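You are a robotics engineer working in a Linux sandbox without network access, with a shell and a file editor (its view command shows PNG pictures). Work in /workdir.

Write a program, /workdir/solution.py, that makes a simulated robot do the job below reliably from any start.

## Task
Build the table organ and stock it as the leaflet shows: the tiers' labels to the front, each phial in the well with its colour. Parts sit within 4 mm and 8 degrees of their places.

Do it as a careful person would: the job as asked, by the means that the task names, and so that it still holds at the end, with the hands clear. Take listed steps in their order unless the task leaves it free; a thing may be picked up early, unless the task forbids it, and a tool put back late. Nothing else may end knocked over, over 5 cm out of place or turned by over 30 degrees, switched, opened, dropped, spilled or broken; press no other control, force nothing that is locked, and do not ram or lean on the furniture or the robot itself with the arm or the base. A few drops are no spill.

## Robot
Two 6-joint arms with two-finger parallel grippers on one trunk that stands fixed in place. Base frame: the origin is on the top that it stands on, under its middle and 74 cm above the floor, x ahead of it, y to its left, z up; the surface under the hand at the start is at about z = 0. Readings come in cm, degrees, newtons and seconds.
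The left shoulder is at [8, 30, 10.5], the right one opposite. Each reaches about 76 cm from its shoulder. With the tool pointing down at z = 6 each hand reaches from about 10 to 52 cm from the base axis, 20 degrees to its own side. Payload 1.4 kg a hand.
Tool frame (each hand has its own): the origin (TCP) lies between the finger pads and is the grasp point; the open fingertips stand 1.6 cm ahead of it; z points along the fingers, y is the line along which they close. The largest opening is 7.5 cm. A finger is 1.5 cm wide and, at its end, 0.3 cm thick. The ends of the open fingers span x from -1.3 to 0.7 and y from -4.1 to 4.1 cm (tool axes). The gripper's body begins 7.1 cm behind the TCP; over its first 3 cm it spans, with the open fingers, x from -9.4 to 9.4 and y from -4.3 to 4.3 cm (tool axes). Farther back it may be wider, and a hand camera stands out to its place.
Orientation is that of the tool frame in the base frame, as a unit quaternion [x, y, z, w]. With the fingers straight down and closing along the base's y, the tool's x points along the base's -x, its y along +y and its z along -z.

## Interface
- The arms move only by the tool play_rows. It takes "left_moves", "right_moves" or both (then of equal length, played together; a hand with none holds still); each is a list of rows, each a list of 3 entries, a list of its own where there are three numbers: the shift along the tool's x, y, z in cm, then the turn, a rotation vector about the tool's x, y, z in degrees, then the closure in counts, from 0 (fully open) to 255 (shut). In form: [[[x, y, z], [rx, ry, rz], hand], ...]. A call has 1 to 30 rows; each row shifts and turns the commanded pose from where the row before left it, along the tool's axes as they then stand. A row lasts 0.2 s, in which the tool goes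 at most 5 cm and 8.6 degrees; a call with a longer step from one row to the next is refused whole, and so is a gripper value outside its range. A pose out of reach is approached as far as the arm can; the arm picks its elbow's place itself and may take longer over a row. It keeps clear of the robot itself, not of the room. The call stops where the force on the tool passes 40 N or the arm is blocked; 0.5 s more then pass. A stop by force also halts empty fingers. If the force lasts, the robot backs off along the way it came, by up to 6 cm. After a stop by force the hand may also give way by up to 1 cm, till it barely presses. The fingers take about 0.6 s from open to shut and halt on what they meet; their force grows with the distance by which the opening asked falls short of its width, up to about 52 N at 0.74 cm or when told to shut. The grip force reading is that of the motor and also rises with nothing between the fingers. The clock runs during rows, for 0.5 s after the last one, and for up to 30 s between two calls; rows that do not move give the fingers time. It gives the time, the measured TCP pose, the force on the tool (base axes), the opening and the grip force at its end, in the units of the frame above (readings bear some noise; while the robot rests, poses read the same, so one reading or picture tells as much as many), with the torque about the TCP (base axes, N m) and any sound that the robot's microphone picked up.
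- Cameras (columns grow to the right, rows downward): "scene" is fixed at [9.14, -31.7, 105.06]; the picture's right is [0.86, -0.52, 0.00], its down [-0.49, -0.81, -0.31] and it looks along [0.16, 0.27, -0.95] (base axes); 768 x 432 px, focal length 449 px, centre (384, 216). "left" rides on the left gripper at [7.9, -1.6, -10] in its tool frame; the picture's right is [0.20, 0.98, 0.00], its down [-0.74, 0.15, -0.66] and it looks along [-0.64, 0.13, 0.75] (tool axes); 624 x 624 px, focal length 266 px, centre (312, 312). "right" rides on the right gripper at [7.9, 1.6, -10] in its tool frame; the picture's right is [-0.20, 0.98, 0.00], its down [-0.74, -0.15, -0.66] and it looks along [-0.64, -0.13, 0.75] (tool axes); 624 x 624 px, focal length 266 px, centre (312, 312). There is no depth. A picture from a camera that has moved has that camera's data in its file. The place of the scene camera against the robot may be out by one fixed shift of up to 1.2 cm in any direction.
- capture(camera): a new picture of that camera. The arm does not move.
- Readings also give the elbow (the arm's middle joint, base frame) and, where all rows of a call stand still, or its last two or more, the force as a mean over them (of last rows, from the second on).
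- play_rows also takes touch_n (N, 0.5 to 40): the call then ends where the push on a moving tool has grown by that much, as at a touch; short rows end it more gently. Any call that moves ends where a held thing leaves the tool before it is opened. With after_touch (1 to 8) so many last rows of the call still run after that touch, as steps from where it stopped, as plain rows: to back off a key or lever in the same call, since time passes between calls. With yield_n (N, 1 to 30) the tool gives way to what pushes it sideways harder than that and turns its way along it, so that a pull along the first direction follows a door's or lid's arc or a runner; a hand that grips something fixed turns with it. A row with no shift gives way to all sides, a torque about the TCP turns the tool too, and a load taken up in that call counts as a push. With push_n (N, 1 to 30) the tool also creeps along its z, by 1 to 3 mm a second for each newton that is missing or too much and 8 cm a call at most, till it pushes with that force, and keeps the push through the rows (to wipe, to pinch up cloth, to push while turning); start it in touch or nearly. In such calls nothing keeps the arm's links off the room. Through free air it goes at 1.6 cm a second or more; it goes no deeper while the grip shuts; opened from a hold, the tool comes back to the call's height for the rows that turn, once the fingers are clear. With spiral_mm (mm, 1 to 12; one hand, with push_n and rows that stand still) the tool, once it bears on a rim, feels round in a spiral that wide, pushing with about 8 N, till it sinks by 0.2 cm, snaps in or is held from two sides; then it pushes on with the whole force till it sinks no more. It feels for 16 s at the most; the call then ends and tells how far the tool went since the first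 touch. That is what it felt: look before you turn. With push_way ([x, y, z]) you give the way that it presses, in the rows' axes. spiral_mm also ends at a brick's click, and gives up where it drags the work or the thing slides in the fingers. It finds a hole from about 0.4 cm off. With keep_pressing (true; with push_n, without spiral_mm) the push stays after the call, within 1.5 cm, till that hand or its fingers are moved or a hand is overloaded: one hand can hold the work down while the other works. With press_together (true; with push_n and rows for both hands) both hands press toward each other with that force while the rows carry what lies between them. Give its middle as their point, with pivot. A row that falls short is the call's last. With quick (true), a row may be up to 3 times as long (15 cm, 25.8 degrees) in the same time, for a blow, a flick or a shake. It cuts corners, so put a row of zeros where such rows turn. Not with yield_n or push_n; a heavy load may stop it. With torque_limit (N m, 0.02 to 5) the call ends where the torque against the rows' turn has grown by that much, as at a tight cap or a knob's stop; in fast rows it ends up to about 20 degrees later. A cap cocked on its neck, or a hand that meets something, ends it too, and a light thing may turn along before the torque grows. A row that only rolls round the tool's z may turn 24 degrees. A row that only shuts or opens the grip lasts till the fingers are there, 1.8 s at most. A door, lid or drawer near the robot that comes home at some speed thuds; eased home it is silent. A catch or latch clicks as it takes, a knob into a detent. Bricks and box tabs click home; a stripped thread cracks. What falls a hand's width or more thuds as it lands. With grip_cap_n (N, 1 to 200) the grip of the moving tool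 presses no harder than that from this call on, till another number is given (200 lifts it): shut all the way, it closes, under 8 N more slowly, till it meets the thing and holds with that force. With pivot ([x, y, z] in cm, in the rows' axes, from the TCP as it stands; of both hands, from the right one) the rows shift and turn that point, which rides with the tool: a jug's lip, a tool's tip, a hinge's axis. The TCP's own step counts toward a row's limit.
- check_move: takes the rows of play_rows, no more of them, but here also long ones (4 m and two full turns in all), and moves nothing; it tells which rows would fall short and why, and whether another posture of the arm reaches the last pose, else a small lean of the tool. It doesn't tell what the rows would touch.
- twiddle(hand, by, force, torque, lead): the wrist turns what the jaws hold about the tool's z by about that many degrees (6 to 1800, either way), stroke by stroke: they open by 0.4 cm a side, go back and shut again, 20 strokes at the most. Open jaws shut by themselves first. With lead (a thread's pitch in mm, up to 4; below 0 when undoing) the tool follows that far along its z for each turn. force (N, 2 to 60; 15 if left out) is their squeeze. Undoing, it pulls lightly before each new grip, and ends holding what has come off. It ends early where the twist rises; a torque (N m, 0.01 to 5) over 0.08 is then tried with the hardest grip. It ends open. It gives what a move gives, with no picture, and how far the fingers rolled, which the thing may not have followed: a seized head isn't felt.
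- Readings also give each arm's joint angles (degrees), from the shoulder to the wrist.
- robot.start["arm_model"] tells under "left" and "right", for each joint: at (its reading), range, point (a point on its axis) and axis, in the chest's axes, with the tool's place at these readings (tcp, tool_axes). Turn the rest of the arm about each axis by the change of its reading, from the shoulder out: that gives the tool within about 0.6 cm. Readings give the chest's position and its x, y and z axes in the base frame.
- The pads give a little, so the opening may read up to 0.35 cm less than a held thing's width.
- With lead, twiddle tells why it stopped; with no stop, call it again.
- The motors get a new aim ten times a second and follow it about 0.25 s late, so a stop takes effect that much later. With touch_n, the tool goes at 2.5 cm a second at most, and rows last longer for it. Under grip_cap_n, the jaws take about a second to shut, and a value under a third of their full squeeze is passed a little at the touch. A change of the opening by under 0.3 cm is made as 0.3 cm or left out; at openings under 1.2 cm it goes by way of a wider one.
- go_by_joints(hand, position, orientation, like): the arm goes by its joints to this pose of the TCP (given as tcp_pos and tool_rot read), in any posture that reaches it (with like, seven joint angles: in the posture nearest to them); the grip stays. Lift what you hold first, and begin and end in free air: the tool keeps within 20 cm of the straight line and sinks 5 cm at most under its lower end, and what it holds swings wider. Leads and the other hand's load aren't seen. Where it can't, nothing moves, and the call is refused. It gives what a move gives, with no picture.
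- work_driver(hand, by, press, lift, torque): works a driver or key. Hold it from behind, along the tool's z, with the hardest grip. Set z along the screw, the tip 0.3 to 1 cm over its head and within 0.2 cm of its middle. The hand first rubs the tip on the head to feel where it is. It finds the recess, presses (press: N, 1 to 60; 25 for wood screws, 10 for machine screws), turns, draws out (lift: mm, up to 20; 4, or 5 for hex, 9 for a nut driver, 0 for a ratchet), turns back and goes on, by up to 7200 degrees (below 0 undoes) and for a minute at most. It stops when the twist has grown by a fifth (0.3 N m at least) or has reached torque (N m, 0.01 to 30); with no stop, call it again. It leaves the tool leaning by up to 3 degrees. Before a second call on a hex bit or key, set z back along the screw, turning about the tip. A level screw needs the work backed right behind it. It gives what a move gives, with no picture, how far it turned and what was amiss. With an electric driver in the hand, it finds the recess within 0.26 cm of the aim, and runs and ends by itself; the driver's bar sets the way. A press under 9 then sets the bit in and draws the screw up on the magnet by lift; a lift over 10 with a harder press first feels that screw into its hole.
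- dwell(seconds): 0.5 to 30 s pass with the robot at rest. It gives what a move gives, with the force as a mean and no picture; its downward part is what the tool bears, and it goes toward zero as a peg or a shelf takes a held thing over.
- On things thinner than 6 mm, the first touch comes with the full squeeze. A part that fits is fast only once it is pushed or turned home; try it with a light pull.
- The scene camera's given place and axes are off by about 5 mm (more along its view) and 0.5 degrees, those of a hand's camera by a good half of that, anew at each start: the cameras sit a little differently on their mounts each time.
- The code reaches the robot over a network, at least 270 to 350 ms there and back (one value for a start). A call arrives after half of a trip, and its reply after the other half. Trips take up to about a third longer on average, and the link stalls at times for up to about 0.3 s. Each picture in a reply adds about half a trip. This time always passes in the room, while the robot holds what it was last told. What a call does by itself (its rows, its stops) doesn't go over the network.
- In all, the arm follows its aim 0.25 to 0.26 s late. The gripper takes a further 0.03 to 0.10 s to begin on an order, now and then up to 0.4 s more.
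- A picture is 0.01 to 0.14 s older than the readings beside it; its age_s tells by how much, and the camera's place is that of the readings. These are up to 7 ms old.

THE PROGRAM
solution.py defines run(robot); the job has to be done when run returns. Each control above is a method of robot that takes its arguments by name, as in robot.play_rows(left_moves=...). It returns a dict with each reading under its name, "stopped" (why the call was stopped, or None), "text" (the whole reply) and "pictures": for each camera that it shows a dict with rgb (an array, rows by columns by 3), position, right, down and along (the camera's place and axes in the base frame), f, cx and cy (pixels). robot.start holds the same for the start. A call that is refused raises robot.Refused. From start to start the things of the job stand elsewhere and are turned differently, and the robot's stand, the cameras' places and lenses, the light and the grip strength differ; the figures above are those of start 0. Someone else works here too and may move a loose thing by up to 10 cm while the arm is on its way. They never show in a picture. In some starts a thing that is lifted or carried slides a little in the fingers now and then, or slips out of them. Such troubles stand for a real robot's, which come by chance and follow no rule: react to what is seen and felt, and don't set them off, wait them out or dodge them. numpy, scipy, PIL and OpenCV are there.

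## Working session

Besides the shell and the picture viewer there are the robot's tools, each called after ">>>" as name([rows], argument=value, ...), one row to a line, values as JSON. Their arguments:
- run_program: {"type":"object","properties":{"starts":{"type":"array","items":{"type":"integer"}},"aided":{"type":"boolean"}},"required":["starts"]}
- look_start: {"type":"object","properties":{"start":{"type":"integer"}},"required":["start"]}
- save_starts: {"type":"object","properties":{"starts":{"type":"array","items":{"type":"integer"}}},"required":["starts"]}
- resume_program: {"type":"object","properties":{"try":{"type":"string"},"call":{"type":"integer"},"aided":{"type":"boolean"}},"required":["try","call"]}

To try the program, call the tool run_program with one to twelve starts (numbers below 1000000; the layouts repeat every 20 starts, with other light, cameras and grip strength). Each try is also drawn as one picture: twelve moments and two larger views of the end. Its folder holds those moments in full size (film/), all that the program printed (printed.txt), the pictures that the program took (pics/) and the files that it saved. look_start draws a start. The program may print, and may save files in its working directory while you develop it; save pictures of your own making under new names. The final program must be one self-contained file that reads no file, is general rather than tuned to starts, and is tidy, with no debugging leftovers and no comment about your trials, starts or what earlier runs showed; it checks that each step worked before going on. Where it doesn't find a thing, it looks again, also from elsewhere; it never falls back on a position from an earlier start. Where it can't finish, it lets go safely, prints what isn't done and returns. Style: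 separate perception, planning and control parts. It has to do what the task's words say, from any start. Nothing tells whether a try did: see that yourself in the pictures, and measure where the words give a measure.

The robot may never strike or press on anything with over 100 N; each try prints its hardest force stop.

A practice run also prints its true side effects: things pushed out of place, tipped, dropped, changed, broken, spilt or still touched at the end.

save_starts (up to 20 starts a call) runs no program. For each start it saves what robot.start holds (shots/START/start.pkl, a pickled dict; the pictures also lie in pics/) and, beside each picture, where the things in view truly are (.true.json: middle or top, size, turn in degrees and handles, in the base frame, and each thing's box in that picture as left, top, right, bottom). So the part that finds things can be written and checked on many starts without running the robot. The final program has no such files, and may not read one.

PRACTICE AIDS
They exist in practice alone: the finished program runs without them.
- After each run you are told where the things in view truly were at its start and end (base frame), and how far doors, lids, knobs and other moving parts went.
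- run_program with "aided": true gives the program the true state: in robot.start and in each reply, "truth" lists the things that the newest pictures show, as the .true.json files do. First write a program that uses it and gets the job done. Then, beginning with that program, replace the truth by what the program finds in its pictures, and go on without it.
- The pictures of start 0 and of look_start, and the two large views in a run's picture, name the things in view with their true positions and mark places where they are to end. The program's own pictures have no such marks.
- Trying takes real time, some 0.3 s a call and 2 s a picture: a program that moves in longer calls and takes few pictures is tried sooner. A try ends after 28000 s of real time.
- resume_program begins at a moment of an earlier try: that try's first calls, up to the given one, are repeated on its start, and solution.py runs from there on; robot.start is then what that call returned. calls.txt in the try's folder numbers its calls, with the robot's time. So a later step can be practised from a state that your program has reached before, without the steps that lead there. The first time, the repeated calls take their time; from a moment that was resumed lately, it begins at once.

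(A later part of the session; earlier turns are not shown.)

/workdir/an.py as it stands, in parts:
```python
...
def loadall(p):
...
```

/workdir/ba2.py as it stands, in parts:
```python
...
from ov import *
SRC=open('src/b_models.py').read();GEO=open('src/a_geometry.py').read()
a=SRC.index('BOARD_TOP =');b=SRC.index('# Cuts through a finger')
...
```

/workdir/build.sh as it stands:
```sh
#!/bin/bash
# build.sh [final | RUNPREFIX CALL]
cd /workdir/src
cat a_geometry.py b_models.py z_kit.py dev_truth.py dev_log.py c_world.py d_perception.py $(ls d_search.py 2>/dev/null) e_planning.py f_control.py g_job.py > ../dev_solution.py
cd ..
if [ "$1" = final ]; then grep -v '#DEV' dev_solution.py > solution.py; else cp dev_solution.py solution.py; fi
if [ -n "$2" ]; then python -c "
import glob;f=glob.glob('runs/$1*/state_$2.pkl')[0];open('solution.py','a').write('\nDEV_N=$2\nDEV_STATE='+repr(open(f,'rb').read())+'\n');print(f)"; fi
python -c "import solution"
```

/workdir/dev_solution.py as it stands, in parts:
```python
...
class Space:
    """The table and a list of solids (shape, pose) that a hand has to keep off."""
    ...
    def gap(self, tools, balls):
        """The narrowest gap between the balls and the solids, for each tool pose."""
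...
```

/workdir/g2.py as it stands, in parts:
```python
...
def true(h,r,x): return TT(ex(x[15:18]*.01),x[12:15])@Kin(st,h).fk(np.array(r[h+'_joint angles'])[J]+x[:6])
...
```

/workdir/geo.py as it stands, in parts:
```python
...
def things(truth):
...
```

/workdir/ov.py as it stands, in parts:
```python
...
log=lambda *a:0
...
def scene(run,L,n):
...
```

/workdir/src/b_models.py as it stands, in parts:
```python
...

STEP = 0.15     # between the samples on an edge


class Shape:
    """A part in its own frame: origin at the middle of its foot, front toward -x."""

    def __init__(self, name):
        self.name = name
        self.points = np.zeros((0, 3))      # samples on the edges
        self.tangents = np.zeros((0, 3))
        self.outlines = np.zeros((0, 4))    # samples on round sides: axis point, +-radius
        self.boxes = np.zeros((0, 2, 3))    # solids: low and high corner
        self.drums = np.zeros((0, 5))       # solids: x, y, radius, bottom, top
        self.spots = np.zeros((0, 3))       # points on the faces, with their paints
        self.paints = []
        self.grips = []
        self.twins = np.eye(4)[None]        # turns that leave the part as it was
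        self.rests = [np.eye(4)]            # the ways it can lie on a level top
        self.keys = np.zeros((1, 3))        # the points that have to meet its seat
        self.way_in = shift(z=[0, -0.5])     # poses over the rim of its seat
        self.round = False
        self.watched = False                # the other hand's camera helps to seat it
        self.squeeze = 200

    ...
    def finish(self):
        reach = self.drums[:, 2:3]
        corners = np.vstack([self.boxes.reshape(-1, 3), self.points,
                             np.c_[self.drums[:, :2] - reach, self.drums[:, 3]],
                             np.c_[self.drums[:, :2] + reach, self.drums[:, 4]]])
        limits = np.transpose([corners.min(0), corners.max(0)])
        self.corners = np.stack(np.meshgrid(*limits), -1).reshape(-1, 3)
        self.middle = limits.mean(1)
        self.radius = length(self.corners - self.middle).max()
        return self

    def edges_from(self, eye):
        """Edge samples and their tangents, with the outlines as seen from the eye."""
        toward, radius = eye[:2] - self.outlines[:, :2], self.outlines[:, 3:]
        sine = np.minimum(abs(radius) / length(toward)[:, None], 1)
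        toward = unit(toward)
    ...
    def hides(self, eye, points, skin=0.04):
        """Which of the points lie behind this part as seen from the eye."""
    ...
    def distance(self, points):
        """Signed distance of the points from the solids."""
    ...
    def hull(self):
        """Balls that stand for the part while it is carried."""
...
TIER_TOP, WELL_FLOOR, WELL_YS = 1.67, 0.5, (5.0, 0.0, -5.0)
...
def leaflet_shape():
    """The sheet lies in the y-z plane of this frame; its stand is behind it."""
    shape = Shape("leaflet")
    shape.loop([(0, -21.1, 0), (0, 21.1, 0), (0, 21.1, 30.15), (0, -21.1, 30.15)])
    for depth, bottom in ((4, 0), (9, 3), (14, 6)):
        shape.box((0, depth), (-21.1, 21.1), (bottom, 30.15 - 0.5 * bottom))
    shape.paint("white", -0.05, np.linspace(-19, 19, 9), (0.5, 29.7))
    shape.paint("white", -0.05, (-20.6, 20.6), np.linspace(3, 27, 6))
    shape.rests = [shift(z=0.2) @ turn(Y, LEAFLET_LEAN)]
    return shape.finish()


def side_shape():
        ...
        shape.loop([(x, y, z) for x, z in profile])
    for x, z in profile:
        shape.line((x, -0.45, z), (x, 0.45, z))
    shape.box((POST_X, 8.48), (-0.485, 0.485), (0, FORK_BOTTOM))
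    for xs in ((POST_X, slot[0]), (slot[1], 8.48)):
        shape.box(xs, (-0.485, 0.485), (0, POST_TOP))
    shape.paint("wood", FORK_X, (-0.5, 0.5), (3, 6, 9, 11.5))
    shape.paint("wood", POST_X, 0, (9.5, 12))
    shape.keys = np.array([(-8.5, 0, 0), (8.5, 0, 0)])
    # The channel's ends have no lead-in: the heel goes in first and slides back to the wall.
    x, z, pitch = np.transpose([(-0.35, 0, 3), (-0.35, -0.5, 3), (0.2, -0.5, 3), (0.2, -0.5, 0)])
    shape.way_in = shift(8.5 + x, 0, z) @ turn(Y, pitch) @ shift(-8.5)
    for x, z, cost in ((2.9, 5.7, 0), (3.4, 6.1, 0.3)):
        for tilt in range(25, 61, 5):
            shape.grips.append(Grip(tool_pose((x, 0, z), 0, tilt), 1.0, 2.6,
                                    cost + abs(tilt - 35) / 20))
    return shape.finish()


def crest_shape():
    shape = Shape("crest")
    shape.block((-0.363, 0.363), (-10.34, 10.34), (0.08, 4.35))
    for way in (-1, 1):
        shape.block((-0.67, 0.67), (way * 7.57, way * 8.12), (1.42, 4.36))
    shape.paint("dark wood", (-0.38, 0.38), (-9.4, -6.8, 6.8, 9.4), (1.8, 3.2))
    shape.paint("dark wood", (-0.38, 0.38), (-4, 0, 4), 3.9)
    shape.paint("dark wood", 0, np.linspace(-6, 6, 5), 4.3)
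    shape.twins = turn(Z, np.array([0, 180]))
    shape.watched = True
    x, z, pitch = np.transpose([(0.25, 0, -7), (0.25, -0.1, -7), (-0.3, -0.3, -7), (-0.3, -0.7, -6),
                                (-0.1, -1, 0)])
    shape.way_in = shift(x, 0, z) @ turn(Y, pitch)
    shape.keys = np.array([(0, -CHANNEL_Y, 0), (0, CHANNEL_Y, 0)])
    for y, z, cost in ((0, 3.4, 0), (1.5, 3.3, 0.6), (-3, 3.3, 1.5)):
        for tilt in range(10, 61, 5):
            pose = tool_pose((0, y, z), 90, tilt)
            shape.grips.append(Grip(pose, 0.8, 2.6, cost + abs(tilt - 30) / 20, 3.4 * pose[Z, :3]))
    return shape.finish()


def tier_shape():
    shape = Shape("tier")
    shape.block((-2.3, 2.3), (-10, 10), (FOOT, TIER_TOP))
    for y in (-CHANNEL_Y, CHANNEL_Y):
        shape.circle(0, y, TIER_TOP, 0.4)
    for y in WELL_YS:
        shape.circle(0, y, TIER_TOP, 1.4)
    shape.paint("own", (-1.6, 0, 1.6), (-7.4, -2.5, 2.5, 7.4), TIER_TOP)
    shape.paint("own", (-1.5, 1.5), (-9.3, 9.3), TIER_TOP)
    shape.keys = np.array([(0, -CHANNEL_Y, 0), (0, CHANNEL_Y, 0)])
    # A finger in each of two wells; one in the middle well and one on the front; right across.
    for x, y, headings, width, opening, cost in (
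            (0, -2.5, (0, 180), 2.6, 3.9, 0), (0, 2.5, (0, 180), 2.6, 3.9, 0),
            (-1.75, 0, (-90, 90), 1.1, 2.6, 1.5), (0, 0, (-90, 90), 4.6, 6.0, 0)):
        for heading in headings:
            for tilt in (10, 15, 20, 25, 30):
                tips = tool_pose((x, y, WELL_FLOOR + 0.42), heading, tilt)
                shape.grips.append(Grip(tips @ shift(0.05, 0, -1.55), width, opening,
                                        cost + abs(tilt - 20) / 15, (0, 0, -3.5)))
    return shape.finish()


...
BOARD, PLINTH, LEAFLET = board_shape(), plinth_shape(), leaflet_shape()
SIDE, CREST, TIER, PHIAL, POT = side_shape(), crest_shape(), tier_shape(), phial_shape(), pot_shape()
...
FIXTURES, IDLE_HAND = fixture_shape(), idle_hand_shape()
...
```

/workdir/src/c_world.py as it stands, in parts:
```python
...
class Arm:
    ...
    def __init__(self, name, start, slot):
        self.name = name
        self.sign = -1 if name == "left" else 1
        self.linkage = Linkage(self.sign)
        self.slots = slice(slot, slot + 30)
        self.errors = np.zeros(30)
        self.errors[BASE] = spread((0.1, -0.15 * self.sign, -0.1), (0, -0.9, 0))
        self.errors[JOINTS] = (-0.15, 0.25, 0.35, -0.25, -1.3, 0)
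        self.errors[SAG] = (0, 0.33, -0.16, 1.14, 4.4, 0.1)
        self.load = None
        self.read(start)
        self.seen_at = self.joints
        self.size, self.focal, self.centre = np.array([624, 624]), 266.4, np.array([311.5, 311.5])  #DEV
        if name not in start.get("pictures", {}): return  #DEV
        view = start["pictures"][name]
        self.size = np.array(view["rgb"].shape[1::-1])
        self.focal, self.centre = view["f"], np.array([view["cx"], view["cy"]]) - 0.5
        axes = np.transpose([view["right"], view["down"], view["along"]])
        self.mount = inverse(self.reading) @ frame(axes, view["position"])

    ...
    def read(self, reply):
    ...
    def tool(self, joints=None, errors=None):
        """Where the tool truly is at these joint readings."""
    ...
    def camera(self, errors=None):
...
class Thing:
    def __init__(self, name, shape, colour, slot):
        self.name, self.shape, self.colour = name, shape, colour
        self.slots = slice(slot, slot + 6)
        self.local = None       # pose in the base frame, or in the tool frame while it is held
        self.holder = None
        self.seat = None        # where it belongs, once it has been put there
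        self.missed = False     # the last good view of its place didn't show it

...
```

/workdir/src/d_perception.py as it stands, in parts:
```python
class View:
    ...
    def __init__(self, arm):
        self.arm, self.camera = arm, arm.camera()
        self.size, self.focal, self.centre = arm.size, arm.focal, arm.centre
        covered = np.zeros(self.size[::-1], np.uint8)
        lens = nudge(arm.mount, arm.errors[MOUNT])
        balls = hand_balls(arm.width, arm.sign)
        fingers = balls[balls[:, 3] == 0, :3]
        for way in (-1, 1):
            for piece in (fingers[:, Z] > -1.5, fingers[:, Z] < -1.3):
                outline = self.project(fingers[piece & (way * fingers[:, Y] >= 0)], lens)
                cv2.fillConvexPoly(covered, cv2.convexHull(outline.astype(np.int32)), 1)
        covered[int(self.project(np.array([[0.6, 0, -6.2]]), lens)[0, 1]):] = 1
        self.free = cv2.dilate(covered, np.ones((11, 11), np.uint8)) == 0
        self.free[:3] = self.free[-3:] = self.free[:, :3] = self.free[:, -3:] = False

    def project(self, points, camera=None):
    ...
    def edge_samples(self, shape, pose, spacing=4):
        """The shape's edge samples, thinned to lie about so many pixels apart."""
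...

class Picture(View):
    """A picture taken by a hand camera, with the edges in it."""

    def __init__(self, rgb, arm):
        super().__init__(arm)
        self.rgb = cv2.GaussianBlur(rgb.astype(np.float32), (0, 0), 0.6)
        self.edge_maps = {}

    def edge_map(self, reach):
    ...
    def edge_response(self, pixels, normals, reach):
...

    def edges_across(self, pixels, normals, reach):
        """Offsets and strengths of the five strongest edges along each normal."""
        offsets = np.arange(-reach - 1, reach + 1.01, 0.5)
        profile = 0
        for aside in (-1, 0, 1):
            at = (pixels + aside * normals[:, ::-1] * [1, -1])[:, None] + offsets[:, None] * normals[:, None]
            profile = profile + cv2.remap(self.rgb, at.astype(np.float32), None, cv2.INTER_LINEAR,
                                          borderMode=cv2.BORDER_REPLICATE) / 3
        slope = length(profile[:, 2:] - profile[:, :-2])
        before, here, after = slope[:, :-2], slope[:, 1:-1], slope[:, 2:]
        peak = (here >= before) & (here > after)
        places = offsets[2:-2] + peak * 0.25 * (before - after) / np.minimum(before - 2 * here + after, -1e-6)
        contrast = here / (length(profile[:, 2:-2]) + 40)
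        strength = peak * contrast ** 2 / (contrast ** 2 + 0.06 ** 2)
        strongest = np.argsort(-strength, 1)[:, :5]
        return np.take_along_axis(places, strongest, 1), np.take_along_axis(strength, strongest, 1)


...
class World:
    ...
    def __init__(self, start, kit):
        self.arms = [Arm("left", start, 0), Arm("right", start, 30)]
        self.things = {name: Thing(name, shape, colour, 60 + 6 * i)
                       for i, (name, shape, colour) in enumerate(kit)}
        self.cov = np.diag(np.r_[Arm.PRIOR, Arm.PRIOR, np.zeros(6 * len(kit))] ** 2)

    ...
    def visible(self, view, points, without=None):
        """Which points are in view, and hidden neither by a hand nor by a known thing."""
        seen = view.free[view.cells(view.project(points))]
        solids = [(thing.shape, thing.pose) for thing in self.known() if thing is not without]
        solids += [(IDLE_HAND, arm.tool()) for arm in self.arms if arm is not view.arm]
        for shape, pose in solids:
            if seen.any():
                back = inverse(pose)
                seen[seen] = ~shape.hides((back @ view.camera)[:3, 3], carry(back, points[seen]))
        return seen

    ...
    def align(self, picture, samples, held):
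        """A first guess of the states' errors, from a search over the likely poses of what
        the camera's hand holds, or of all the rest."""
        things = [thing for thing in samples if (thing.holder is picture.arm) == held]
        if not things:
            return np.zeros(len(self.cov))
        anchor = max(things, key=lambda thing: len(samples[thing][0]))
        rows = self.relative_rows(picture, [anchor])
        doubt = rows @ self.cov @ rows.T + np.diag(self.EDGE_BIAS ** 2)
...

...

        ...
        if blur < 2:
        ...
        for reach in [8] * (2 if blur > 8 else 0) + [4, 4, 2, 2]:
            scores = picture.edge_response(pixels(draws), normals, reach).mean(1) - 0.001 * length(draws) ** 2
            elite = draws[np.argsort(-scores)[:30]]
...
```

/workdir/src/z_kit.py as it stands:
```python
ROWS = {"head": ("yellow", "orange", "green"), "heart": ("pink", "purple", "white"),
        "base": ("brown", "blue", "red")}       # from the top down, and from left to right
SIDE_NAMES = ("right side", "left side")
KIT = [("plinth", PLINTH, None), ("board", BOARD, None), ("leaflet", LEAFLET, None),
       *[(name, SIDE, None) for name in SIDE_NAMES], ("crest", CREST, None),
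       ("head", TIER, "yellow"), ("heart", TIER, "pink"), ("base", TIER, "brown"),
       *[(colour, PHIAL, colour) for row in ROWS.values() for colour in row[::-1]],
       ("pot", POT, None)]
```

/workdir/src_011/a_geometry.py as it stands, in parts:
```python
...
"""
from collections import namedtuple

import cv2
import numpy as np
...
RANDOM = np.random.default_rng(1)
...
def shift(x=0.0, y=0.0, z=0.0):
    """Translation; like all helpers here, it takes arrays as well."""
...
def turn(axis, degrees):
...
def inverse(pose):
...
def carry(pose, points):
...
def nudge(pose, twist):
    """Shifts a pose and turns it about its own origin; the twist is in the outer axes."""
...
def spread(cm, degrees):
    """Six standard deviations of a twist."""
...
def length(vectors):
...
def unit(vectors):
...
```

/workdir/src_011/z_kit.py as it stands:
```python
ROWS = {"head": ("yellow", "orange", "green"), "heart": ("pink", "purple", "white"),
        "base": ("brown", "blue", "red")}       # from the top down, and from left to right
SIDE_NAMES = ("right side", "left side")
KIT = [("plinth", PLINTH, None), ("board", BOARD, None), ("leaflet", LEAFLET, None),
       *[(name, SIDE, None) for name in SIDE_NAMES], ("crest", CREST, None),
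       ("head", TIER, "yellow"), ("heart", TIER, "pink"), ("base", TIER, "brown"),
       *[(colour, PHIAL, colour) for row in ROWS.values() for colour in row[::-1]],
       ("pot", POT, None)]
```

View /workdir/v/a.png

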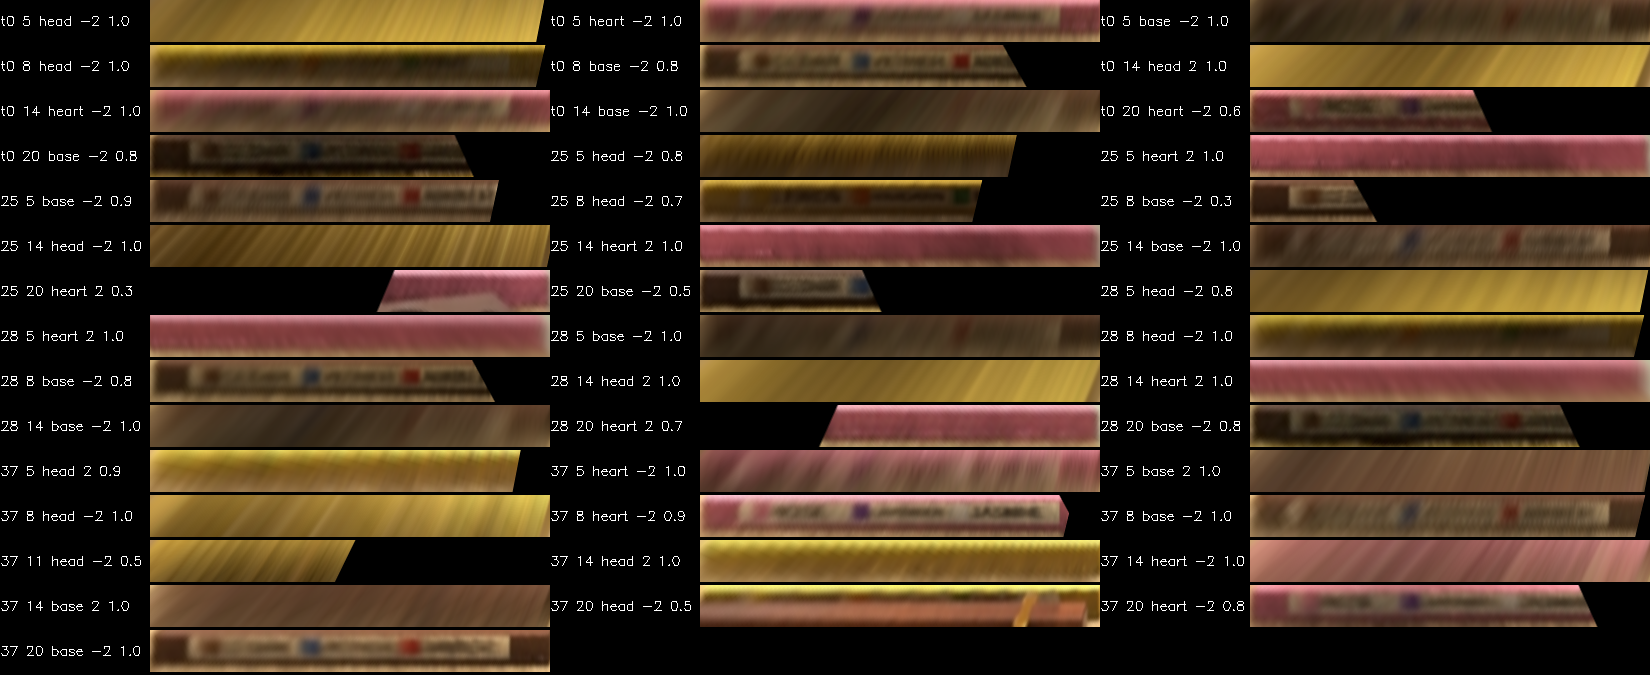

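```bash
cd /workdir; cp -r src src_012; python - <<'E'
import re
p='src/b_models.py';s=open(p).read()
s=s.replace('''STEP = 0.15     # between the samples on an edge

''','''STEP = 0.15     # between the samples on an edge

# Brightness, red over green and blue over green, all as logarithms.
PAINTS = {"wood": (4.75, 0.33, -0.48), "dark wood": (4.5, 0.35, -0.27), "black": (4.0, 0.17, -0.12),
          "white": (5.4, 0.07, -0.11), "yellow": (5.05, 0.17, -0.87), "orange": (4.95, 0.52, -0.6),
          "green": (4.7, -0.4, -0.54), "pink": (5.15, 0.44, 0.03), "purple": (4.85, 0.35, 0.4),
          "brown": (4.6, 0.36, -0.3), "blue": (4.8, -0.22, 0.32), "red": (4.65, 0.9, -0.17)}

''')
s=s.replace('''        self.rests = [np.eye(4)]            # the ways it can lie on a level top
''','''        self.rests = [np.eye(4)]            # the ways it can be set down on a level top
        self.falls = []                     # other ways that it may come to lie
''')
s=s.replace('''        self.radius = length(self.corners - self.middle).max()
        return self
''','''        self.radius = length(self.corners - self.middle).max()
        return self

    def grounded(self, poses):
        """The poses, raised or lowered till the part just touches z = 0."""
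        return shift(z=-carry(poses, self.corners)[..., Z].min(-1)) @ poses
''')
s=s.replace('''    shape.keys = np.array([(-8.5, 0, 0), (8.5, 0, 0)])
''','''    shape.keys = np.array([(-8.5, 0, 0), (8.5, 0, 0)])
    shape.falls = [turn(X, 90), turn(X, -90)]
''')
s=s.replace('''    shape.watched = True
''','''    shape.falls = [turn(Y, 85)]
    shape.watched = True
''')
s=s.replace('''    shape.paint("own", (-1.5, 1.5), (-9.3, 9.3), TIER_TOP)
''','''    shape.paint("own", (-1.5, 1.5), (-9.3, 9.3), (0, TIER_TOP))
    shape.paint("own", (-2.3, 2.3), (-9, 9), 0.8)
    shape.falls = [turn(Y, 90), turn(Y, 180), turn(Y, 270)]
''')
open(p,'w').write(s)

p='src/d_perception.py';s=open(p).read()
a=s.index('class Picture(View):');b=s.index('    def edges_across')
s=s[:a]+'''def tone_of(rgb):
    """Colours in the terms of PAINTS."""
    return np.log(rgb + 25) @ np.float32([[1 / 3, 1, 0], [1 / 3, -1, -1], [1 / 3, 0, 1]])


def paint_miss(tones, name):
    """How unlike the paint the tones are, in standard deviations; gloss and shade may pale or deepen it."""
    brightness, hue = PAINTS[name][0], np.float32(PAINTS[name][1:])
    depth = np.clip(tones[..., 1:] @ hue / (hue @ hue), 0.7, 1.2)
    return np.hypot((tones[..., 0] - brightness) / 0.4, length(tones[..., 1:] - depth[..., None] * hue) / 0.1)


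class EdgeField:
    """For eight directions: how much of an edge lies at or near each pixel."""

    def __init__(self, sharp):
        self.maps = {0: sharp}

    def near(self, cells, normals, reach):
        if reach not in self.maps:
            disc = cv2.getStructuringElement(cv2.MORPH_ELLIPSE, (reach + 1, reach + 1))
            self.maps[reach] = np.array([cv2.GaussianBlur(cv2.dilate(sharp, disc), (0, 0), reach / 2)
                                         for sharp in self.maps[0]])
        return self.maps[reach][(self.direction(normals), *cells)] / 255

    def without(self, cells, normals):
        """The field with these edges rubbed out."""
        known = np.zeros_like(self.maps[0])
        for aside in (-1, 0, 1):
            known[((self.direction(normals) + aside) % 8, *cells)] = 1
        disc = cv2.getStructuringElement(cv2.MORPH_ELLIPSE, (5, 5))
        return EdgeField(self.maps[0] >> 2 * np.array([cv2.dilate(each, disc) for each in known]))

    @staticmethod
    def direction(normals):
        return np.rint(np.arctan2(normals[..., 1], normals[..., 0]) * 8 / np.pi).astype(int) % 8


class Picture(View):
    """A picture taken by a hand camera, with the edges and paints in it."""

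    def __init__(self, rgb, arm):
        super().__init__(arm)
        self.rgb = cv2.GaussianBlur(rgb.astype(np.float32), (0, 0), 0.6)
        self.tones = tone_of(self.rgb)
        self.paint_maps = {}

    @cached_property
    def edges(self):
        levels = cv2.GaussianBlur(np.log(self.rgb + 25), (0, 0), 0.7)
        gx, gy = cv2.Sobel(levels, -1, 1, 0) / 8, cv2.Sobel(levels, -1, 0, 1) / 8
        xx, xy, yy = (gx * gx).sum(2), (gx * gy).sum(2), (gy * gy).sum(2)
        slopes = [np.sqrt(abs(xx * c * c + 2 * xy * c * s + yy * s * s))
                  for c, s in np.float32([(np.cos(a), np.sin(a)) for a in np.arange(8) * np.pi / 8])]
        maps = [np.tanh(np.maximum(slopes[i] - 1.5 * slopes[i - 4] - 0.004, 0) / 0.04) for i in range(8)]
        return EdgeField((255 * np.array(maps) * self.free).astype(np.uint8))

    def paint_map(self, name):
        if name not in self.paint_maps:
            likeness = np.exp(-0.5 * paint_miss(self.tones, name) ** 2) * self.free
            self.paint_maps[name] = (255 * likeness).astype(np.uint8)
        return self.paint_maps[name]

'''+s[b:]
s=s.replace("picture.edge_response(pixels(draws), normals, reach).mean(1)","picture.edges.near(picture.cells(pixels(draws)), normals, reach).mean(1)")
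s=s.replace('''        self.size, self.focal, self.centre = arm.size, arm.focal, arm.centre
        covered''','''        self.size, self.focal, self.centre = arm.size, arm.focal, arm.centre
        self.other_hand = arm.other.tool()
        covered''')
s=s.replace('''        solids += [(IDLE_HAND, arm.tool()) for arm in self.arms if arm is not view.arm]
        for shape, pose in solids:''','''        for shape, pose in solids + [(IDLE_HAND, view.other_hand)]:''')
s=s.replace('''        self.things = {name: Thing(name''','''        self.arms[0].other, self.arms[1].other = self.arms[::-1]
        self.things = {name: Thing(name''')
open(p,'w').write(s)
p='src/c_world.py';s=open(p).read()
s=s.replace("        self.load = None\n","        self.load = self.other = None\n")
s=s.replace('''        self.name, self.shape, self.colour = name, shape, colour
''','''        self.name, self.shape, self.colour = name, shape, colour
        self.paints = np.array([colour if paint == "own" else paint for paint in shape.paints])
''')
open(p,'w').write(s)
p='src/a_geometry.py';s=open(p).read()
s=s.replace("from collections import namedtuple\n","from collections import namedtuple\nfrom functools import cached_property, lru_cache\n")
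open(p,'w').write(s)
E
cat > src/d_search.py <<'E'
# ======================================================================================
# Perception: finding things
# ======================================================================================

BEARINGS = unit(RANDOM.normal(size=(400, 3)))


@lru_cache(maxsize=None)
def aspects(shape):
    """For each bearing from the part: edge samples, their tangents and spots that show from there."""
    def some(shown, count):
        shown = np.flatnonzero(shown) if shown.any() else np.arange(len(shown))
        return shown[(np.arange(count) + 0.5) * len(shown) // count].astype(int) if False else \
            shown[((np.arange(count) + 0.5) * len(shown) / count).astype(int)]

    rows = []
    for eye in shape.middle + 30 * BEARINGS:
        points, tangents = shape.edges_from(eye)
        edges = some(~shape.hides(eye, points), 20 + int(4 * shape.radius))
        rows.append((points[edges], tangents[edges], some(~shape.hides(eye, shape.spots), 14)))
    return [np.array(column) for column in zip(*rows)]


class Search:
    """Looks for one thing in several pictures at once, by trying poses."""

    def __init__(self, world, thing, pictures):
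        self.world, self.thing, self.shape, self.pictures = world, thing, thing.shape, pictures
        self.others = [other for other in world.known() if other is not thing and not other.missed]
        names, self.paint_of = np.unique(thing.paints, return_inverse=True)
        self.paints = {picture: np.array([picture.paint_map(name) for name in names]) for picture in pictures}
        self.edges = {picture: self.unexplained(picture) for picture in pictures}

    def unexplained(self, picture):
        """The picture's edges, but for those of the things that are known."""
        cells, normals = [np.zeros((2, 0), int)], [np.zeros((0, 2))]
        for other in self.others:
            if other not in picture.explained:
                points, tangents = picture.edge_samples(other.shape, other.pose, 2)
                points, tangents = carry(other.pose, points), tangents @ other.pose[:3, :3].T
                seen = self.world.visible(picture, points)
                picture.explained[other] = (picture.cells(picture.project(points[seen])),
                                            picture.normals(points[seen], tangents[seen]))
            cells.append(picture.explained[other][0])
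            normals.append(picture.explained[other][1])
        return picture.edges.without(np.hstack(cells), np.vstack(normals))

    def guesses(self, poses, region):
        """Slides each pose sideways till one of its spots lies on a pixel of that spot's paint."""
        found = []
        for picture, some in zip(self.pictures, np.array_split(poses, len(self.pictures))):
            spots = RANDOM.integers(len(self.paint_of), size=len(some))
            pixels = np.zeros((len(some), 2))
            for paint, likeness in enumerate(self.paints[picture]):
                sums = np.cumsum(likeness.astype(float) ** 2)
                drawn = self.paint_of[spots] == paint
                cells = np.searchsorted(sums, sums[-1] * RANDOM.random(drawn.sum()))
                pixels[drawn] = np.transpose(np.unravel_index(cells, likeness.shape)[::-1])
            rays = np.c_[(pixels - picture.centre) / picture.focal, np.ones(len(some))] @ picture.camera[:3, :3].T
            offsets = carry(some, self.shape.spots[spots, None])[:, 0] - picture.camera[:3, 3]
            slides = rays * offsets[:, Z:] / np.minimum(rays[:, Z:], -0.01) - offsets
            found.append(shift(*slides.T[:2]) @ some)
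        found = np.concatenate(found)
        return found[region(carry(found, self.shape.middle[None])[:, 0])]

    def rough(self, poses, reach=None):
        """Scores by the paints, and with a reach by the edges too, as if nothing stood in the way."""
        points, tangents, spots = aspects(self.shape)
        back, totals, views = inverse(poses), 0, 0.5
        for picture in self.pictures:
            cameras = back @ picture.camera
            bearing = (np.float32(cameras[:, :3, 3] - self.shape.middle) @ np.float32(BEARINGS.T)).argmax(1)
            cells = picture.cells(picture.project(self.shape.spots[spots[bearing]], cameras))
            score = self.paints[picture][(self.paint_of[spots[bearing]], *cells)].mean(1) / 255
            if reach:
                normals = picture.normals(points[bearing], tangents[bearing], cameras)
                edge_cells = picture.cells(picture.project(points[bearing], cameras))
                score = 0.3 * score + self.edges[picture].near(edge_cells, normals, reach).mean(1)
            totals, views = totals + score, views + picture.free[cells].mean(1)
        return totals / views

    def clear(self, poses):
        """Which poses keep the part out of the table and of the known things."""
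        core = self.shape.hull()[:, :3]
        core = core[::len(core) // 25 + 1]
        space = Space([(other.shape, other.pose) for other in self.others if other.shape is not LEAFLET])
        return space.gap(poses, np.c_[core, np.full(len(core), -0.45)]) > 0

    def distinct(self, poses, scores, count, apart):
        """The best poses, with none close to a better one."""
        corners = np.sort(carry(poses, self.shape.corners), 1)
        corners = corners.mean(1, keepdims=True) if self.shape.round else corners
        left, chosen = np.argsort(-scores), []
        while len(left) and len(chosen) < count:
            chosen.append(left[0])
            left = left[(abs(corners[left] - corners[left[0]]).max((1, 2)) > apart)
                        | (poses[left, :3, Z] @ poses[left[0], :3, Z] < 0.9)]
        return poses[chosen]

    def jitter(self, poses, scale):
        """Random neighbours; they turn about the part's middle."""
        middle = shift(*self.shape.middle)
        return nudge(poses @ middle, scale * RANDOM.normal(size=poses.shape[:-2] + (6,))) @ inverse(middle)

    def climb(self, poses, scale, count, rate):
        """Moves each pose to the best of its neighbours."""
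        tried = self.jitter(np.repeat(poses[:, None], count, 1), scale * (np.arange(count) > 0)[:, None])
        scores = rate(tried.reshape(-1, 4, 4)).reshape(-1, count)
        return tried[np.arange(len(poses)), scores.argmax(1)], scores.max(1)

    def rater(self, pose):
        """A function that rates the edges and paints at poses near this one, by what shows of it."""
        shown = []
        for picture in self.pictures:
            points, tangents = picture.edge_samples(self.shape, pose, 5)
            both = np.vstack([points, self.shape.spots])
            seen = self.world.visible(picture, carry(pose, both), self.thing)
            seen &= ~self.shape.hides((inverse(pose) @ picture.camera)[:3, 3], both)
            edges, spots = np.split(seen, [len(points)])
            normals = picture.normals(points[edges], tangents[edges], inverse(pose) @ picture.camera)
            shown.append((picture, points[edges], normals, np.flatnonzero(spots)))

        def rate(poses, reach):
            edge, paint = 0, 0
            for picture, points, normals, spots in shown:
                cameras = inverse(poses) @ picture.camera
                edge += self.edges[picture].near(picture.cells(picture.project(points, cameras)),
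                                                 normals, reach).sum(-1)
                cells = picture.cells(picture.project(self.shape.spots[spots], cameras))
                paint += self.paints[picture][(self.paint_of[spots], *cells)].sum(-1) / 255
            return (edge / (sum(len(each[1]) for each in shown) + 2 * self.shape.radius),
                    paint / (sum(len(each[3]) for each in shown) + 2))
        return rate

    def best(self, poses, freedom, seeds=()):
        """The pose that fits best, with its ratings for edges and paints, or None.

        The freedom weighs the six ways in which the poses are varied.
        """
        scale = freedom * spread(1, 60 / self.shape.radius)
        if len(poses):
            poses = poses[np.argsort(-self.rough(poses))[:len(poses) // 5 + 1]]
            poses = poses[self.clear(poses)]
        if len(poses):
            poses = self.distinct(poses, self.rough(poses, 8), 120, 1.5)
        poses = np.array([*poses, *seeds])
        if not len(poses):
            return None
        for step, reach, kept in ((0.7, 8, 80), (0.5, 8, 50), (0.4, 4, 30), (0.25, 4, 15), (0.2, 4, 6)):
            poses, scores = self.climb(poses, step * scale, 30, lambda some: self.rough(some, reach))
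            poses = self.distinct(poses, scores * self.clear(poses), kept, 0.7)
        found = []
        for pose in poses:
            for steps in (((0.3, 4), (0.2, 4), (0.15, 2)), ((0.1, 2), (0.07, 2), (0.05, 2))):
                rate = self.rater(pose)
                for step, reach in steps:
                    pose = self.climb(pose[None], step * scale, 60,
                                      lambda some: np.dot((1, 0.3), rate(some, reach)))[0][0]
            found.append((pose, *rate(pose, 2)))
        found = [each for each in found if self.clear(each[0])]
        return max(found, key=lambda each: each[1] + 0.5 * each[2], default=None)


E
python - <<'E'
p='/workdir/src/d_search.py';s=open(p).read()
s=s.replace('''        return shown[(np.arange(count) + 0.5) * len(shown) // count].astype(int) if False else \\
            shown[((np.arange(count) + 0.5) * len(shown) / count).astype(int)]
''','''        return shown[((np.arange(count) + 0.5) * len(shown) / count).astype(int)]
''')
open(p,'w').write(s)
p='/workdir/src/d_perception.py';s=open(p).read()
s=s.replace("        self.paint_maps = {}\n","        self.paint_maps, self.explained = {}, {}\n")
open(p,'w').write(s)
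p='/workdir/ov.py';s=open(p).read()
open(p,'w').write(s)
E
./build.sh
cat > ts.py <<'E'
from ov import *
import time
def album(run,ns=None):
    L=loadall(run+'/looks.pkl');ns=ns or list(L)[:7];P=[];ref=L[ns[-1]]['poses']
    for n in ns:
        w,a,p=scene(run,L,n);p.camera=ref['plinth']@inverse(L[n]['poses']['plinth'])@p.camera;P.append(p)
    return w,P
def stances(shape,count,levels):
    rests=np.array(shape.rests)[RANDOM.integers(len(shape.rests),size=count)]
    return shift(z=RANDOM.choice(levels,count))@turn(Z,RANDOM.uniform(0,360,count))@rests
region=lambda p:(p[:,0]>12)&(p[:,0]<72)&(abs(p[:,1])<65)
if __name__=='__main__':
  for r in sys.argv[1:]:
    run=glob.glob(f'runs/{r}*')[0];w,P=album(run);true={t.name:t.pose for t in w.known()}
    for t in w.known():
        if t.name not in('plinth','board'): t.local=None
    for name in ['leaflet','head','heart','base','blue','green','red','purple','pink','yellow','white','orange','brown','pot','right side','left side','crest','xside','xcrest','xpot','xbrown','xwhite','xbase']:
        t0=time.time()
        if name[0]=='x':
            o=w[{'side':'left side'}.get(name[1:],name[1:])];t=Thing(name,o.shape,o.colour,0)
        else: t=w[name]
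        S=Search(w,t,P);n=int(60000 if not t.shape.round else 8000)
        f=S.best(S.guesses(stances(t.shape,n,[0,1.2,1.2]),region),np.array([1,1,0,0,0,1]))
        if f is None: print(name,None);continue
        T=f[0];c=carry(T,t.shape.middle[None])[0]
        cands=[true[k] for k in true if w[k].shape is t.shape and (k==name or t.shape is SIDE)]
        err=min([length(carry(x,t.shape.middle[None])[0]-c) for x in cands],default=-1)
        print(r,name,c,round(np.degrees(np.arctan2(T[1,0],T[0,0]))),'up',round(T[2,2],1),f'edge {f[1]:.2f} paint {f[2]:.2f} err {err:.2f} {time.time()-t0:.1f}s')
        if name[0]!='x': t.local=T
E
python ts.py 012_start28
```

```text
012_start28 leaflet [ 40.26 -18.57  11.14] 88 up 0.9 edge 0.37 paint 0.35 err -1.00 5.0s
012_start28 head [ 19.44 -20.62   2.05] -172 up 1.0 edge 0.26 paint 0.00 err 17.46 3.5s
012_start28 heart [ 28.52 -56.08   2.05] -22 up 1.0 edge 0.12 paint 0.38 err 12.63 3.4s
012_start28 base [ 34.47 -37.34   2.05] -90 up 1.0 edge 0.88 paint 0.81 err 0.05 2.6s
012_start28 blue [37.08 29.13  4.22] -25 up 1.0 edge 0.82 paint 0.47 err 0.04 1.4s
012_start28 green [31.16 27.91  4.22] 69 up 1.0 edge 0.83 paint 0.45 err 0.07 1.2s
012_start28 red [24.99 15.97  4.22] -54 up 1.0 edge 0.88 paint 0.50 err 0.04 1.2s
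012_start28 purple [14.9  60.71  2.55] -85 up 0.0 edge 0.30 paint 0.26 err 34.31 1.2s
012_start28 pink [25.   27.93  4.22] -157 up 1.0 edge 0.86 paint 0.28 err 17.20 1.1s
012_start28 yellow [37.4  21.99  4.22] -83 up 1.0 edge 0.82 paint 0.44 err 0.02 1.1s
012_start28 white [ 27.38 -68.71   4.22] 134 up 1.0 edge 0.00 paint 0.00 err 84.80 1.0s
012_start28 orange [25.02 21.92  4.22] 25 up 1.0 edge 0.83 paint 0.44 err 0.05 1.2s
012_start28 brown [19.17 -4.13  2.55] 8 up 0.0 edge 0.24 paint 0.32 err 28.81 1.0s
012_start28 pot [ 64.92 -31.71   2.6 ] -78 up 0.0 edge 0.51 paint 0.83 err 52.26 1.1s
012_start28 right side [ 16.47 -23.72   7.49] -176 up 1.0 edge 0.00 paint 0.00 err 34.36 4.2s
012_start28 left side [ 20.73 -20.15   7.49] -85 up 1.0 edge 0.33 paint 0.21 err 29.14 3.5s
012_start28 crest [16.39 -2.76  2.22] 64 up 1.0 edge 0.24 paint 0.53 err 27.55 2.9s
012_start28 xside [ 20.56 -28.11   7.49] 140 up 1.0 edge 0.18 paint 0.58 err 36.41 3.5s
012_start28 xcrest [ 22.04 -10.4    2.22] 6 up 1.0 edge 0.32 paint 0.34 err -1.00 2.4s
012_start28 xpot [ 75.6  -51.48   4.25] -111 up 1.0 edge 0.22 paint 0.90 err -1.00 1.1s
012_start28 xbrown [ 17.65 -10.49   2.55] 9 up 0.0 edge 0.29 paint 0.04 err -1.00 1.1s
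012_start28 xwhite [ 26.35 -64.85   4.22] 179 up 1.0 edge 0.00 paint 0.00 err -1.00 1.1s
012_start28 xbase [20.39 -6.77  0.85] 163 up 1.0 edge 0.25 paint 0.02 err -1.00 2.5s
```

```bash
cd /workdir; python - <<'E'
p='src/b_models.py';s=open(p).read()
s=s.replace("for depth, bottom in ((4, 0), (9, 3), (14, 6)):","for depth, bottom in ((1, 0), (4, 2), (9, 5), (14, 7.6)):")
s=s.replace('''        self.radius = length(self.corners - self.middle).max()
        return self
''','''        self.radius = length(self.corners - self.middle).max()
        inner = RANDOM.uniform(*limits.T, (3000, 3))
        self.core = inner[self.distance(inner) < -0.3][:30]
        return self
''')
open(p,'w').write(s)
p='src/d_search.py';s=open(p).read()
a=s.index("        core = self.shape.hull()");b=s.index("    def distinct")
s=s[:a]+'''        space = Space([(other.shape, other.pose) for other in self.others])
        return space.gap(poses, np.c_[self.shape.core, np.zeros(len(self.shape.core))]) > 0

'''+s[b:]
open(p,'w').write(s)
p='ts.py';s=open(p).read()
s=s.replace("if name[0]!='x': t.local=T","if name[0]!='x' and f[1]>.5: t.local=T")
open(p,'w').write(s)
E
./build.sh; python ts.py 012_start28 012_start25
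```

```text
012_start28 leaflet [ 35.84 -18.53  11.14] 90 up 0.9 edge 0.49 paint 0.43 err -1.00 3.9s
012_start28 head [ 16.03 -27.34   2.05] -103 up 1.0 edge 0.23 paint 0.43 err 18.57 2.5s
012_start28 heart [ 26.76 -52.45   2.05] -55 up 1.0 edge 0.11 paint 0.41 err 12.23 2.7s
012_start28 base [ 34.48 -37.33   2.05] -90 up 1.0 edge 0.89 paint 0.76 err 0.03 1.2s
012_start28 blue [37.02 29.07  4.22] -138 up 1.0 edge 0.82 paint 0.52 err 0.12 1.3s
012_start28 green [31.16 27.89  4.22] 165 up 1.0 edge 0.82 paint 0.43 err 0.09 1.0s
012_start28 red [24.99 15.97  4.22] -12 up 1.0 edge 0.86 paint 0.49 err 0.03 1.1s
012_start28 purple [14.21 59.85  2.55] 65 up 0.0 edge 0.23 paint 0.56 err 33.71 1.0s
012_start28 pink [ 52.7  -26.01   2.55] 100 up 0.0 edge 0.66 paint 0.29 err 44.75 1.0s
012_start28 yellow [37.39 21.93  4.22] 67 up 1.0 edge 0.81 paint 0.45 err 0.05 1.0s
012_start28 white [31.19 15.97  4.22] 175 up 1.0 edge 0.86 paint 0.63 err 0.04 1.0s
012_start28 orange [31.17 21.96  4.22] -13 up 1.0 edge 0.86 paint 0.51 err 6.16 0.9s
012_start28 brown [ 54.52 -17.25   2.55] -34 up 0.0 edge 0.60 paint 0.22 err 45.67 0.5s
012_start28 pot [ 62.06 -28.9    2.6 ] 127 up 0.0 edge 0.49 paint 0.73 err 48.96 1.1s
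012_start28 right side [ 20.71 -23.74   8.69] 177 up 1.0 edge 0.41 paint 0.49 err 32.33 3.1s
012_start28 left side [ 19.86 -21.15   7.49] 169 up 1.0 edge 0.38 paint 0.45 err 30.44 2.4s
crest None
012_start28 xside [ 17.88 -18.82   8.69] 165 up 1.0 edge 0.24 paint 0.57 err 29.46 2.4s
xcrest None
012_start28 xpot [ 65.49 -28.47   2.6 ] 130 up 0.0 edge 0.45 paint 0.87 err -1.00 1.0s
012_start28 xbrown [ 54.1  -24.63   1.35] -81 up 0.0 edge 0.41 paint 0.16 err -1.00 0.4s
012_start28 xwhite [ 62.91 -27.71   2.55] 3 up 0.0 edge 0.58 paint 0.44 err -1.00 1.0s
xbase None
012_start25 leaflet [ 46.63 -47.    11.14] -148 up 0.9 edge 0.29 paint 0.70 err -1.00 3.7s
012_start25 head [ 15.96 -27.13   2.05] -134 up 1.0 edge 0.25 paint 0.59 err 15.42 2.7s
012_start25 heart [ 22.46 -54.79   2.05] -64 up 1.0 edge 0.27 paint 0.55 err 12.18 2.8s
012_start25 base [ 29.49 -42.29   2.05] -90 up 1.0 edge 0.90 paint 0.71 err 0.01 1.5s
012_start25 blue [19.98 11.02  4.22] -114 up 1.0 edge 0.82 paint 0.30 err 17.25 1.2s
012_start25 green [27.48 22.75  4.22] -152 up 1.0 edge 0.87 paint 0.44 err 0.06 1.2s
012_start25 red [ 48.05 -31.4    2.55] 96 up 0.0 edge 0.66 paint 0.40 err 50.89 1.2s
012_start25 purple [13.75 51.72  1.35] -58 up 0.0 edge 0.41 paint 0.11 err 29.53 1.0s
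012_start25 pink [ 49.88 -22.35   2.55] -28 up 0.0 edge 0.62 paint 0.27 err 37.69 1.0s
012_start25 yellow [ 17.39 -32.69   2.55] 30 up 0.0 edge 0.13 paint 0.49 err 51.93 0.9s
012_start25 white [ 57.82 -30.88   2.55] -44 up 0.0 edge 0.45 paint 0.39 err 52.51 1.0s
012_start25 orange [ 20.38 -28.15   4.22] 70 up 1.0 edge 0.36 paint 0.10 err 45.18 1.0s
012_start25 brown [26.22 16.97  4.22] 67 up 1.0 edge 0.81 paint 0.59 err 0.04 0.6s
012_start25 pot [ 61.84 -34.12   1.4 ] -179 up 0.0 edge 0.50 paint 0.82 err 56.83 1.0s
012_start25 right side [ 17.24 -28.66   8.69] 175 up 1.0 edge 0.45 paint 0.62 err 31.63 2.7s
012_start25 left side [ 17.48 -28.59   8.69] 174 up 1.0 edge 0.47 paint 0.62 err 31.47 2.6s
crest None
012_start25 xside [ 16.82 -28.43   8.69] 173 up 1.0 edge 0.44 paint 0.56 err 31.58 2.4s
012_start25 xcrest [ 28.14 -28.48   3.42] 90 up 1.0 edge 0.62 paint 0.66 err -1.00 1.0s
012_start25 xpot [ 59.04 -35.37   2.6 ] 117 up 0.0 edge 0.48 paint 0.86 err -1.00 1.0s
012_start25 xbrown [32.39 22.97  4.22] -75 up 1.0 edge 0.87 paint 0.29 err -1.00 0.6s
012_start25 xwhite [26.2  11.02  4.22] -64 up 1.0 edge 0.90 paint 0.65 err -1.00 0.9s
xbase None
```

```bash
cd /workdir; cat > /tmp/d.py <<'E'
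import sys;sys.path.insert(0,'/workdir')
from ts import *
w,P=album('runs/012_start28');true={t.name:t.pose for t in w.known()}
for t in w.known():
    if t.name not in('plinth','board'): t.local=None
for name in('head','purple','right side'):
    t=w[name];S=Search(w,t,P);T=true[name][None]
    print(name,S.rough(T),S.rough(T,8),S.rough(T,4),S.clear(T),S.rater(T[0])(T[0],2),t.shape.core.shape)
    g=S.guesses(stances(t.shape,60000,[0,1.2,1.2]),region);d=np.minimum(*[length(carry(g,t.shape.corners)-carry(T@turn(Z,a),t.shape.corners)).max(1) for a in(0,180)]) if not t.shape.round else length(g[:,:3,3]-T[0,:3,3])
    r=S.rough(g);print(len(g),np.sort(d)[:8],r[np.argsort(d)[:8]],np.percentile(r,[50,80,99,100]))
E
python /tmp/d.py
```

```text
head [0.71] [1.41] [1.18] [ True] (np.float64(0.9159985406587207), np.float64(0.7940900303783486)) (30, 3)
58099 [0.25 0.55 0.56 0.69 0.8  0.83 0.85 0.88] [0.69 0.69 0.71 0.7  0.71 0.73 0.7  0.72] [0.07 0.23 0.53 0.73]
purple [0.36] [1.37] [1.07] [ True] (np.float64(0.8623459939229486), np.float64(0.4321874204227146)) (30, 3)
48114 [0.03 0.03 0.05 0.06 0.07 0.08 0.09 0.09] [0.38 0.42 0.38 0.37 0.38 0.37 0.32 0.33] [0.06 0.13 0.27 0.42]
right side [0.65] [1.23] [1.04] [ True] (np.float64(0.7226378559265655), np.float64(0.702997893372225)) (30, 3)
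56267 [0.7  0.9  1.01 1.07 1.21 1.23 1.26 1.28] [0.53 0.52 0.59 0.61 0.56 0.55 0.56 0.54] [0.31 0.42 0.57 0.67]
```

```bash
cd /workdir; python - <<'E'
p='src/d_search.py';s=open(p).read()
a=s.index("        back, totals, views = inverse(poses)");b=s.index("    def clear")
s=s[:a]+'''        back, paint, edge = inverse(poses), np.array([[0], [0.5]]), np.array([[0], [0.5]])
        for picture in self.pictures:
            cameras = back @ picture.camera
            bearing = (np.float32(cameras[:, :3, 3] - self.shape.middle) @ np.float32(BEARINGS.T)).argmax(1)
            cells = picture.cells(picture.project(self.shape.spots[spots[bearing]], cameras))
            likeness = self.paints[picture][(self.paint_of[spots[bearing]], *cells)] / 255
            paint = paint + [likeness.mean(1), picture.free[cells].mean(1)]
            if reach:
                normals = picture.normals(points[bearing], tangents[bearing], cameras)
                cells = picture.cells(picture.project(points[bearing], cameras))
                edge = edge + [self.edges[picture].near(cells, normals, reach).mean(1), picture.free[cells].mean(1)]
        return edge[0] / edge[1] + 0.6 * paint[0] / paint[1]

'''+s[b:]
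s=s.replace("np.dot((1, 0.3), rate(some, reach))","np.dot((1, 0.6), rate(some, reach))").replace("each[1] + 0.5 * each[2]","each[1] + 0.6 * each[2]")
open(p,'w').write(s)
E
./build.sh; python ts.py 012_start28 012_start25
```

```text
012_start28 leaflet [ 42.45 -15.54  11.14] 161 up 0.9 edge 0.39 paint 0.00 err -1.00 4.8s
012_start28 head [ 17.81 -25.94   2.05] 66 up 1.0 edge 0.28 paint 0.73 err 17.04 2.7s
012_start28 heart [ 38.11 -47.88   2.05] 96 up 1.0 edge 0.86 paint 0.71 err 0.06 2.9s
012_start28 base [ 34.52 -37.34   2.05] -90 up 1.0 edge 0.89 paint 0.76 err 0.04 1.3s
012_start28 blue [37.03 29.08  4.22] 165 up 1.0 edge 0.83 paint 0.52 err 0.11 1.3s
012_start28 green [31.2  27.92  4.22] -56 up 1.0 edge 0.83 paint 0.45 err 0.05 1.2s
012_start28 red [24.99 15.99  4.22] -115 up 1.0 edge 0.85 paint 0.52 err 0.02 1.2s
012_start28 purple [15.25 64.37  2.55] -70 up 0.0 edge 0.31 paint 0.53 err 37.73 1.1s
012_start28 pink [37.45 15.95  4.22] 63 up 1.0 edge 0.78 paint 0.46 err 0.08 1.0s
012_start28 yellow [37.41 21.97  4.22] 80 up 1.0 edge 0.81 paint 0.47 err 0.03 1.1s
012_start28 white [31.18 15.95  4.22] -90 up 1.0 edge 0.86 paint 0.63 err 0.06 1.1s
012_start28 orange [31.21 21.97  4.22] -12 up 1.0 edge 0.85 paint 0.51 err 6.21 1.1s
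012_start28 brown [ 52.95 -26.09   2.55] -89 up 0.0 edge 0.66 paint 0.55 err 52.80 0.6s
012_start28 pot [ 66.7  -32.33   1.4 ] -101 up 0.0 edge 0.52 paint 0.79 err 53.25 1.1s
012_start28 right side [ 20.38 -23.57   7.49] -169 up 1.0 edge 0.35 paint 0.58 err 32.34 3.3s
012_start28 left side [ 19.26 -24.01   8.69] -180 up 1.0 edge 0.38 paint 0.50 err 33.22 2.5s
crest None
012_start28 xside [ 20.69 -23.49   8.69] 175 up 1.0 edge 0.40 paint 0.51 err 32.11 2.5s
xcrest None
012_start28 xpot [ 66.05 -28.3    2.6 ] -153 up 0.0 edge 0.39 paint 0.80 err -1.00 1.1s
012_start28 xbrown [ 55.85 -26.85   1.35] -147 up 0.0 edge 0.47 paint 0.11 err -1.00 0.6s
012_start28 xwhite [ 58.89 -27.88   4.22] 131 up 1.0 edge 0.54 paint 0.43 err -1.00 1.1s
xbase None
012_start25 leaflet [ 50.08 -26.47  11.14] 152 up 0.9 edge 0.31 paint 0.00 err -1.00 4.5s
012_start25 head [ 15.86 -27.38   2.05] 48 up 1.0 edge 0.22 paint 0.56 err 15.39 2.5s
012_start25 heart [ 24.38 -53.58   2.05] 114 up 1.0 edge 0.38 paint 0.53 err 9.96 2.7s
012_start25 base [ 29.48 -42.31   2.05] -90 up 1.0 edge 0.90 paint 0.72 err 0.02 1.5s
012_start25 blue [32.43 23.    4.22] -18 up 1.0 edge 0.87 paint 0.49 err 0.04 1.4s
012_start25 green [27.48 22.72  4.22] 157 up 1.0 edge 0.87 paint 0.45 err 0.03 1.2s
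012_start25 red [20.   11.03  4.22] 10 up 1.0 edge 0.82 paint 0.55 err 0.01 1.2s
012_start25 purple [22.42 66.02  1.35] -95 up 0.0 edge 0.45 paint 0.34 err 43.19 1.2s
012_start25 pink [ 47.99 -31.38   2.55] 96 up 0.0 edge 0.68 paint 0.42 err 45.19 1.1s
012_start25 yellow [ 20.79 -30.91   2.55] -92 up 0.0 edge 0.46 paint 0.44 err 49.32 1.1s
012_start25 white [26.19 11.02  4.22] -116 up 1.0 edge 0.90 paint 0.65 err 0.02 1.1s
012_start25 orange [26.2  16.99  4.22] -153 up 1.0 edge 0.87 paint 0.50 err 6.20 1.2s
012_start25 brown [ 48.53 -21.17   4.22] -73 up 1.0 edge 0.58 paint 0.39 err 44.22 0.7s
012_start25 pot [ 59.06 -35.36   2.6 ] 122 up 0.0 edge 0.47 paint 0.89 err 57.08 1.1s
012_start25 right side [ 15.49 -28.52   8.69] 174 up 1.0 edge 0.45 paint 0.64 err 32.22 2.8s
012_start25 left side [ 17.47 -29.15   8.69] 178 up 1.0 edge 0.43 paint 0.69 err 32.00 2.5s
crest None
012_start25 xside [ 16.28 -28.73   8.69] 176 up 1.0 edge 0.43 paint 0.67 err 32.08 2.2s
xcrest None
012_start25 xpot [ 61.5  -35.81   1.4 ] -148 up 0.0 edge 0.52 paint 0.83 err -1.00 1.0s
012_start25 xbrown [19.2  -1.38  2.55] -14 up 0.0 edge 0.28 paint 0.35 err -1.00 0.6s
012_start25 xwhite [ 55.65 -34.26   3.02] -153 up 1.0 edge 0.51 paint 0.49 err -1.00 1.0s
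xbase None
```

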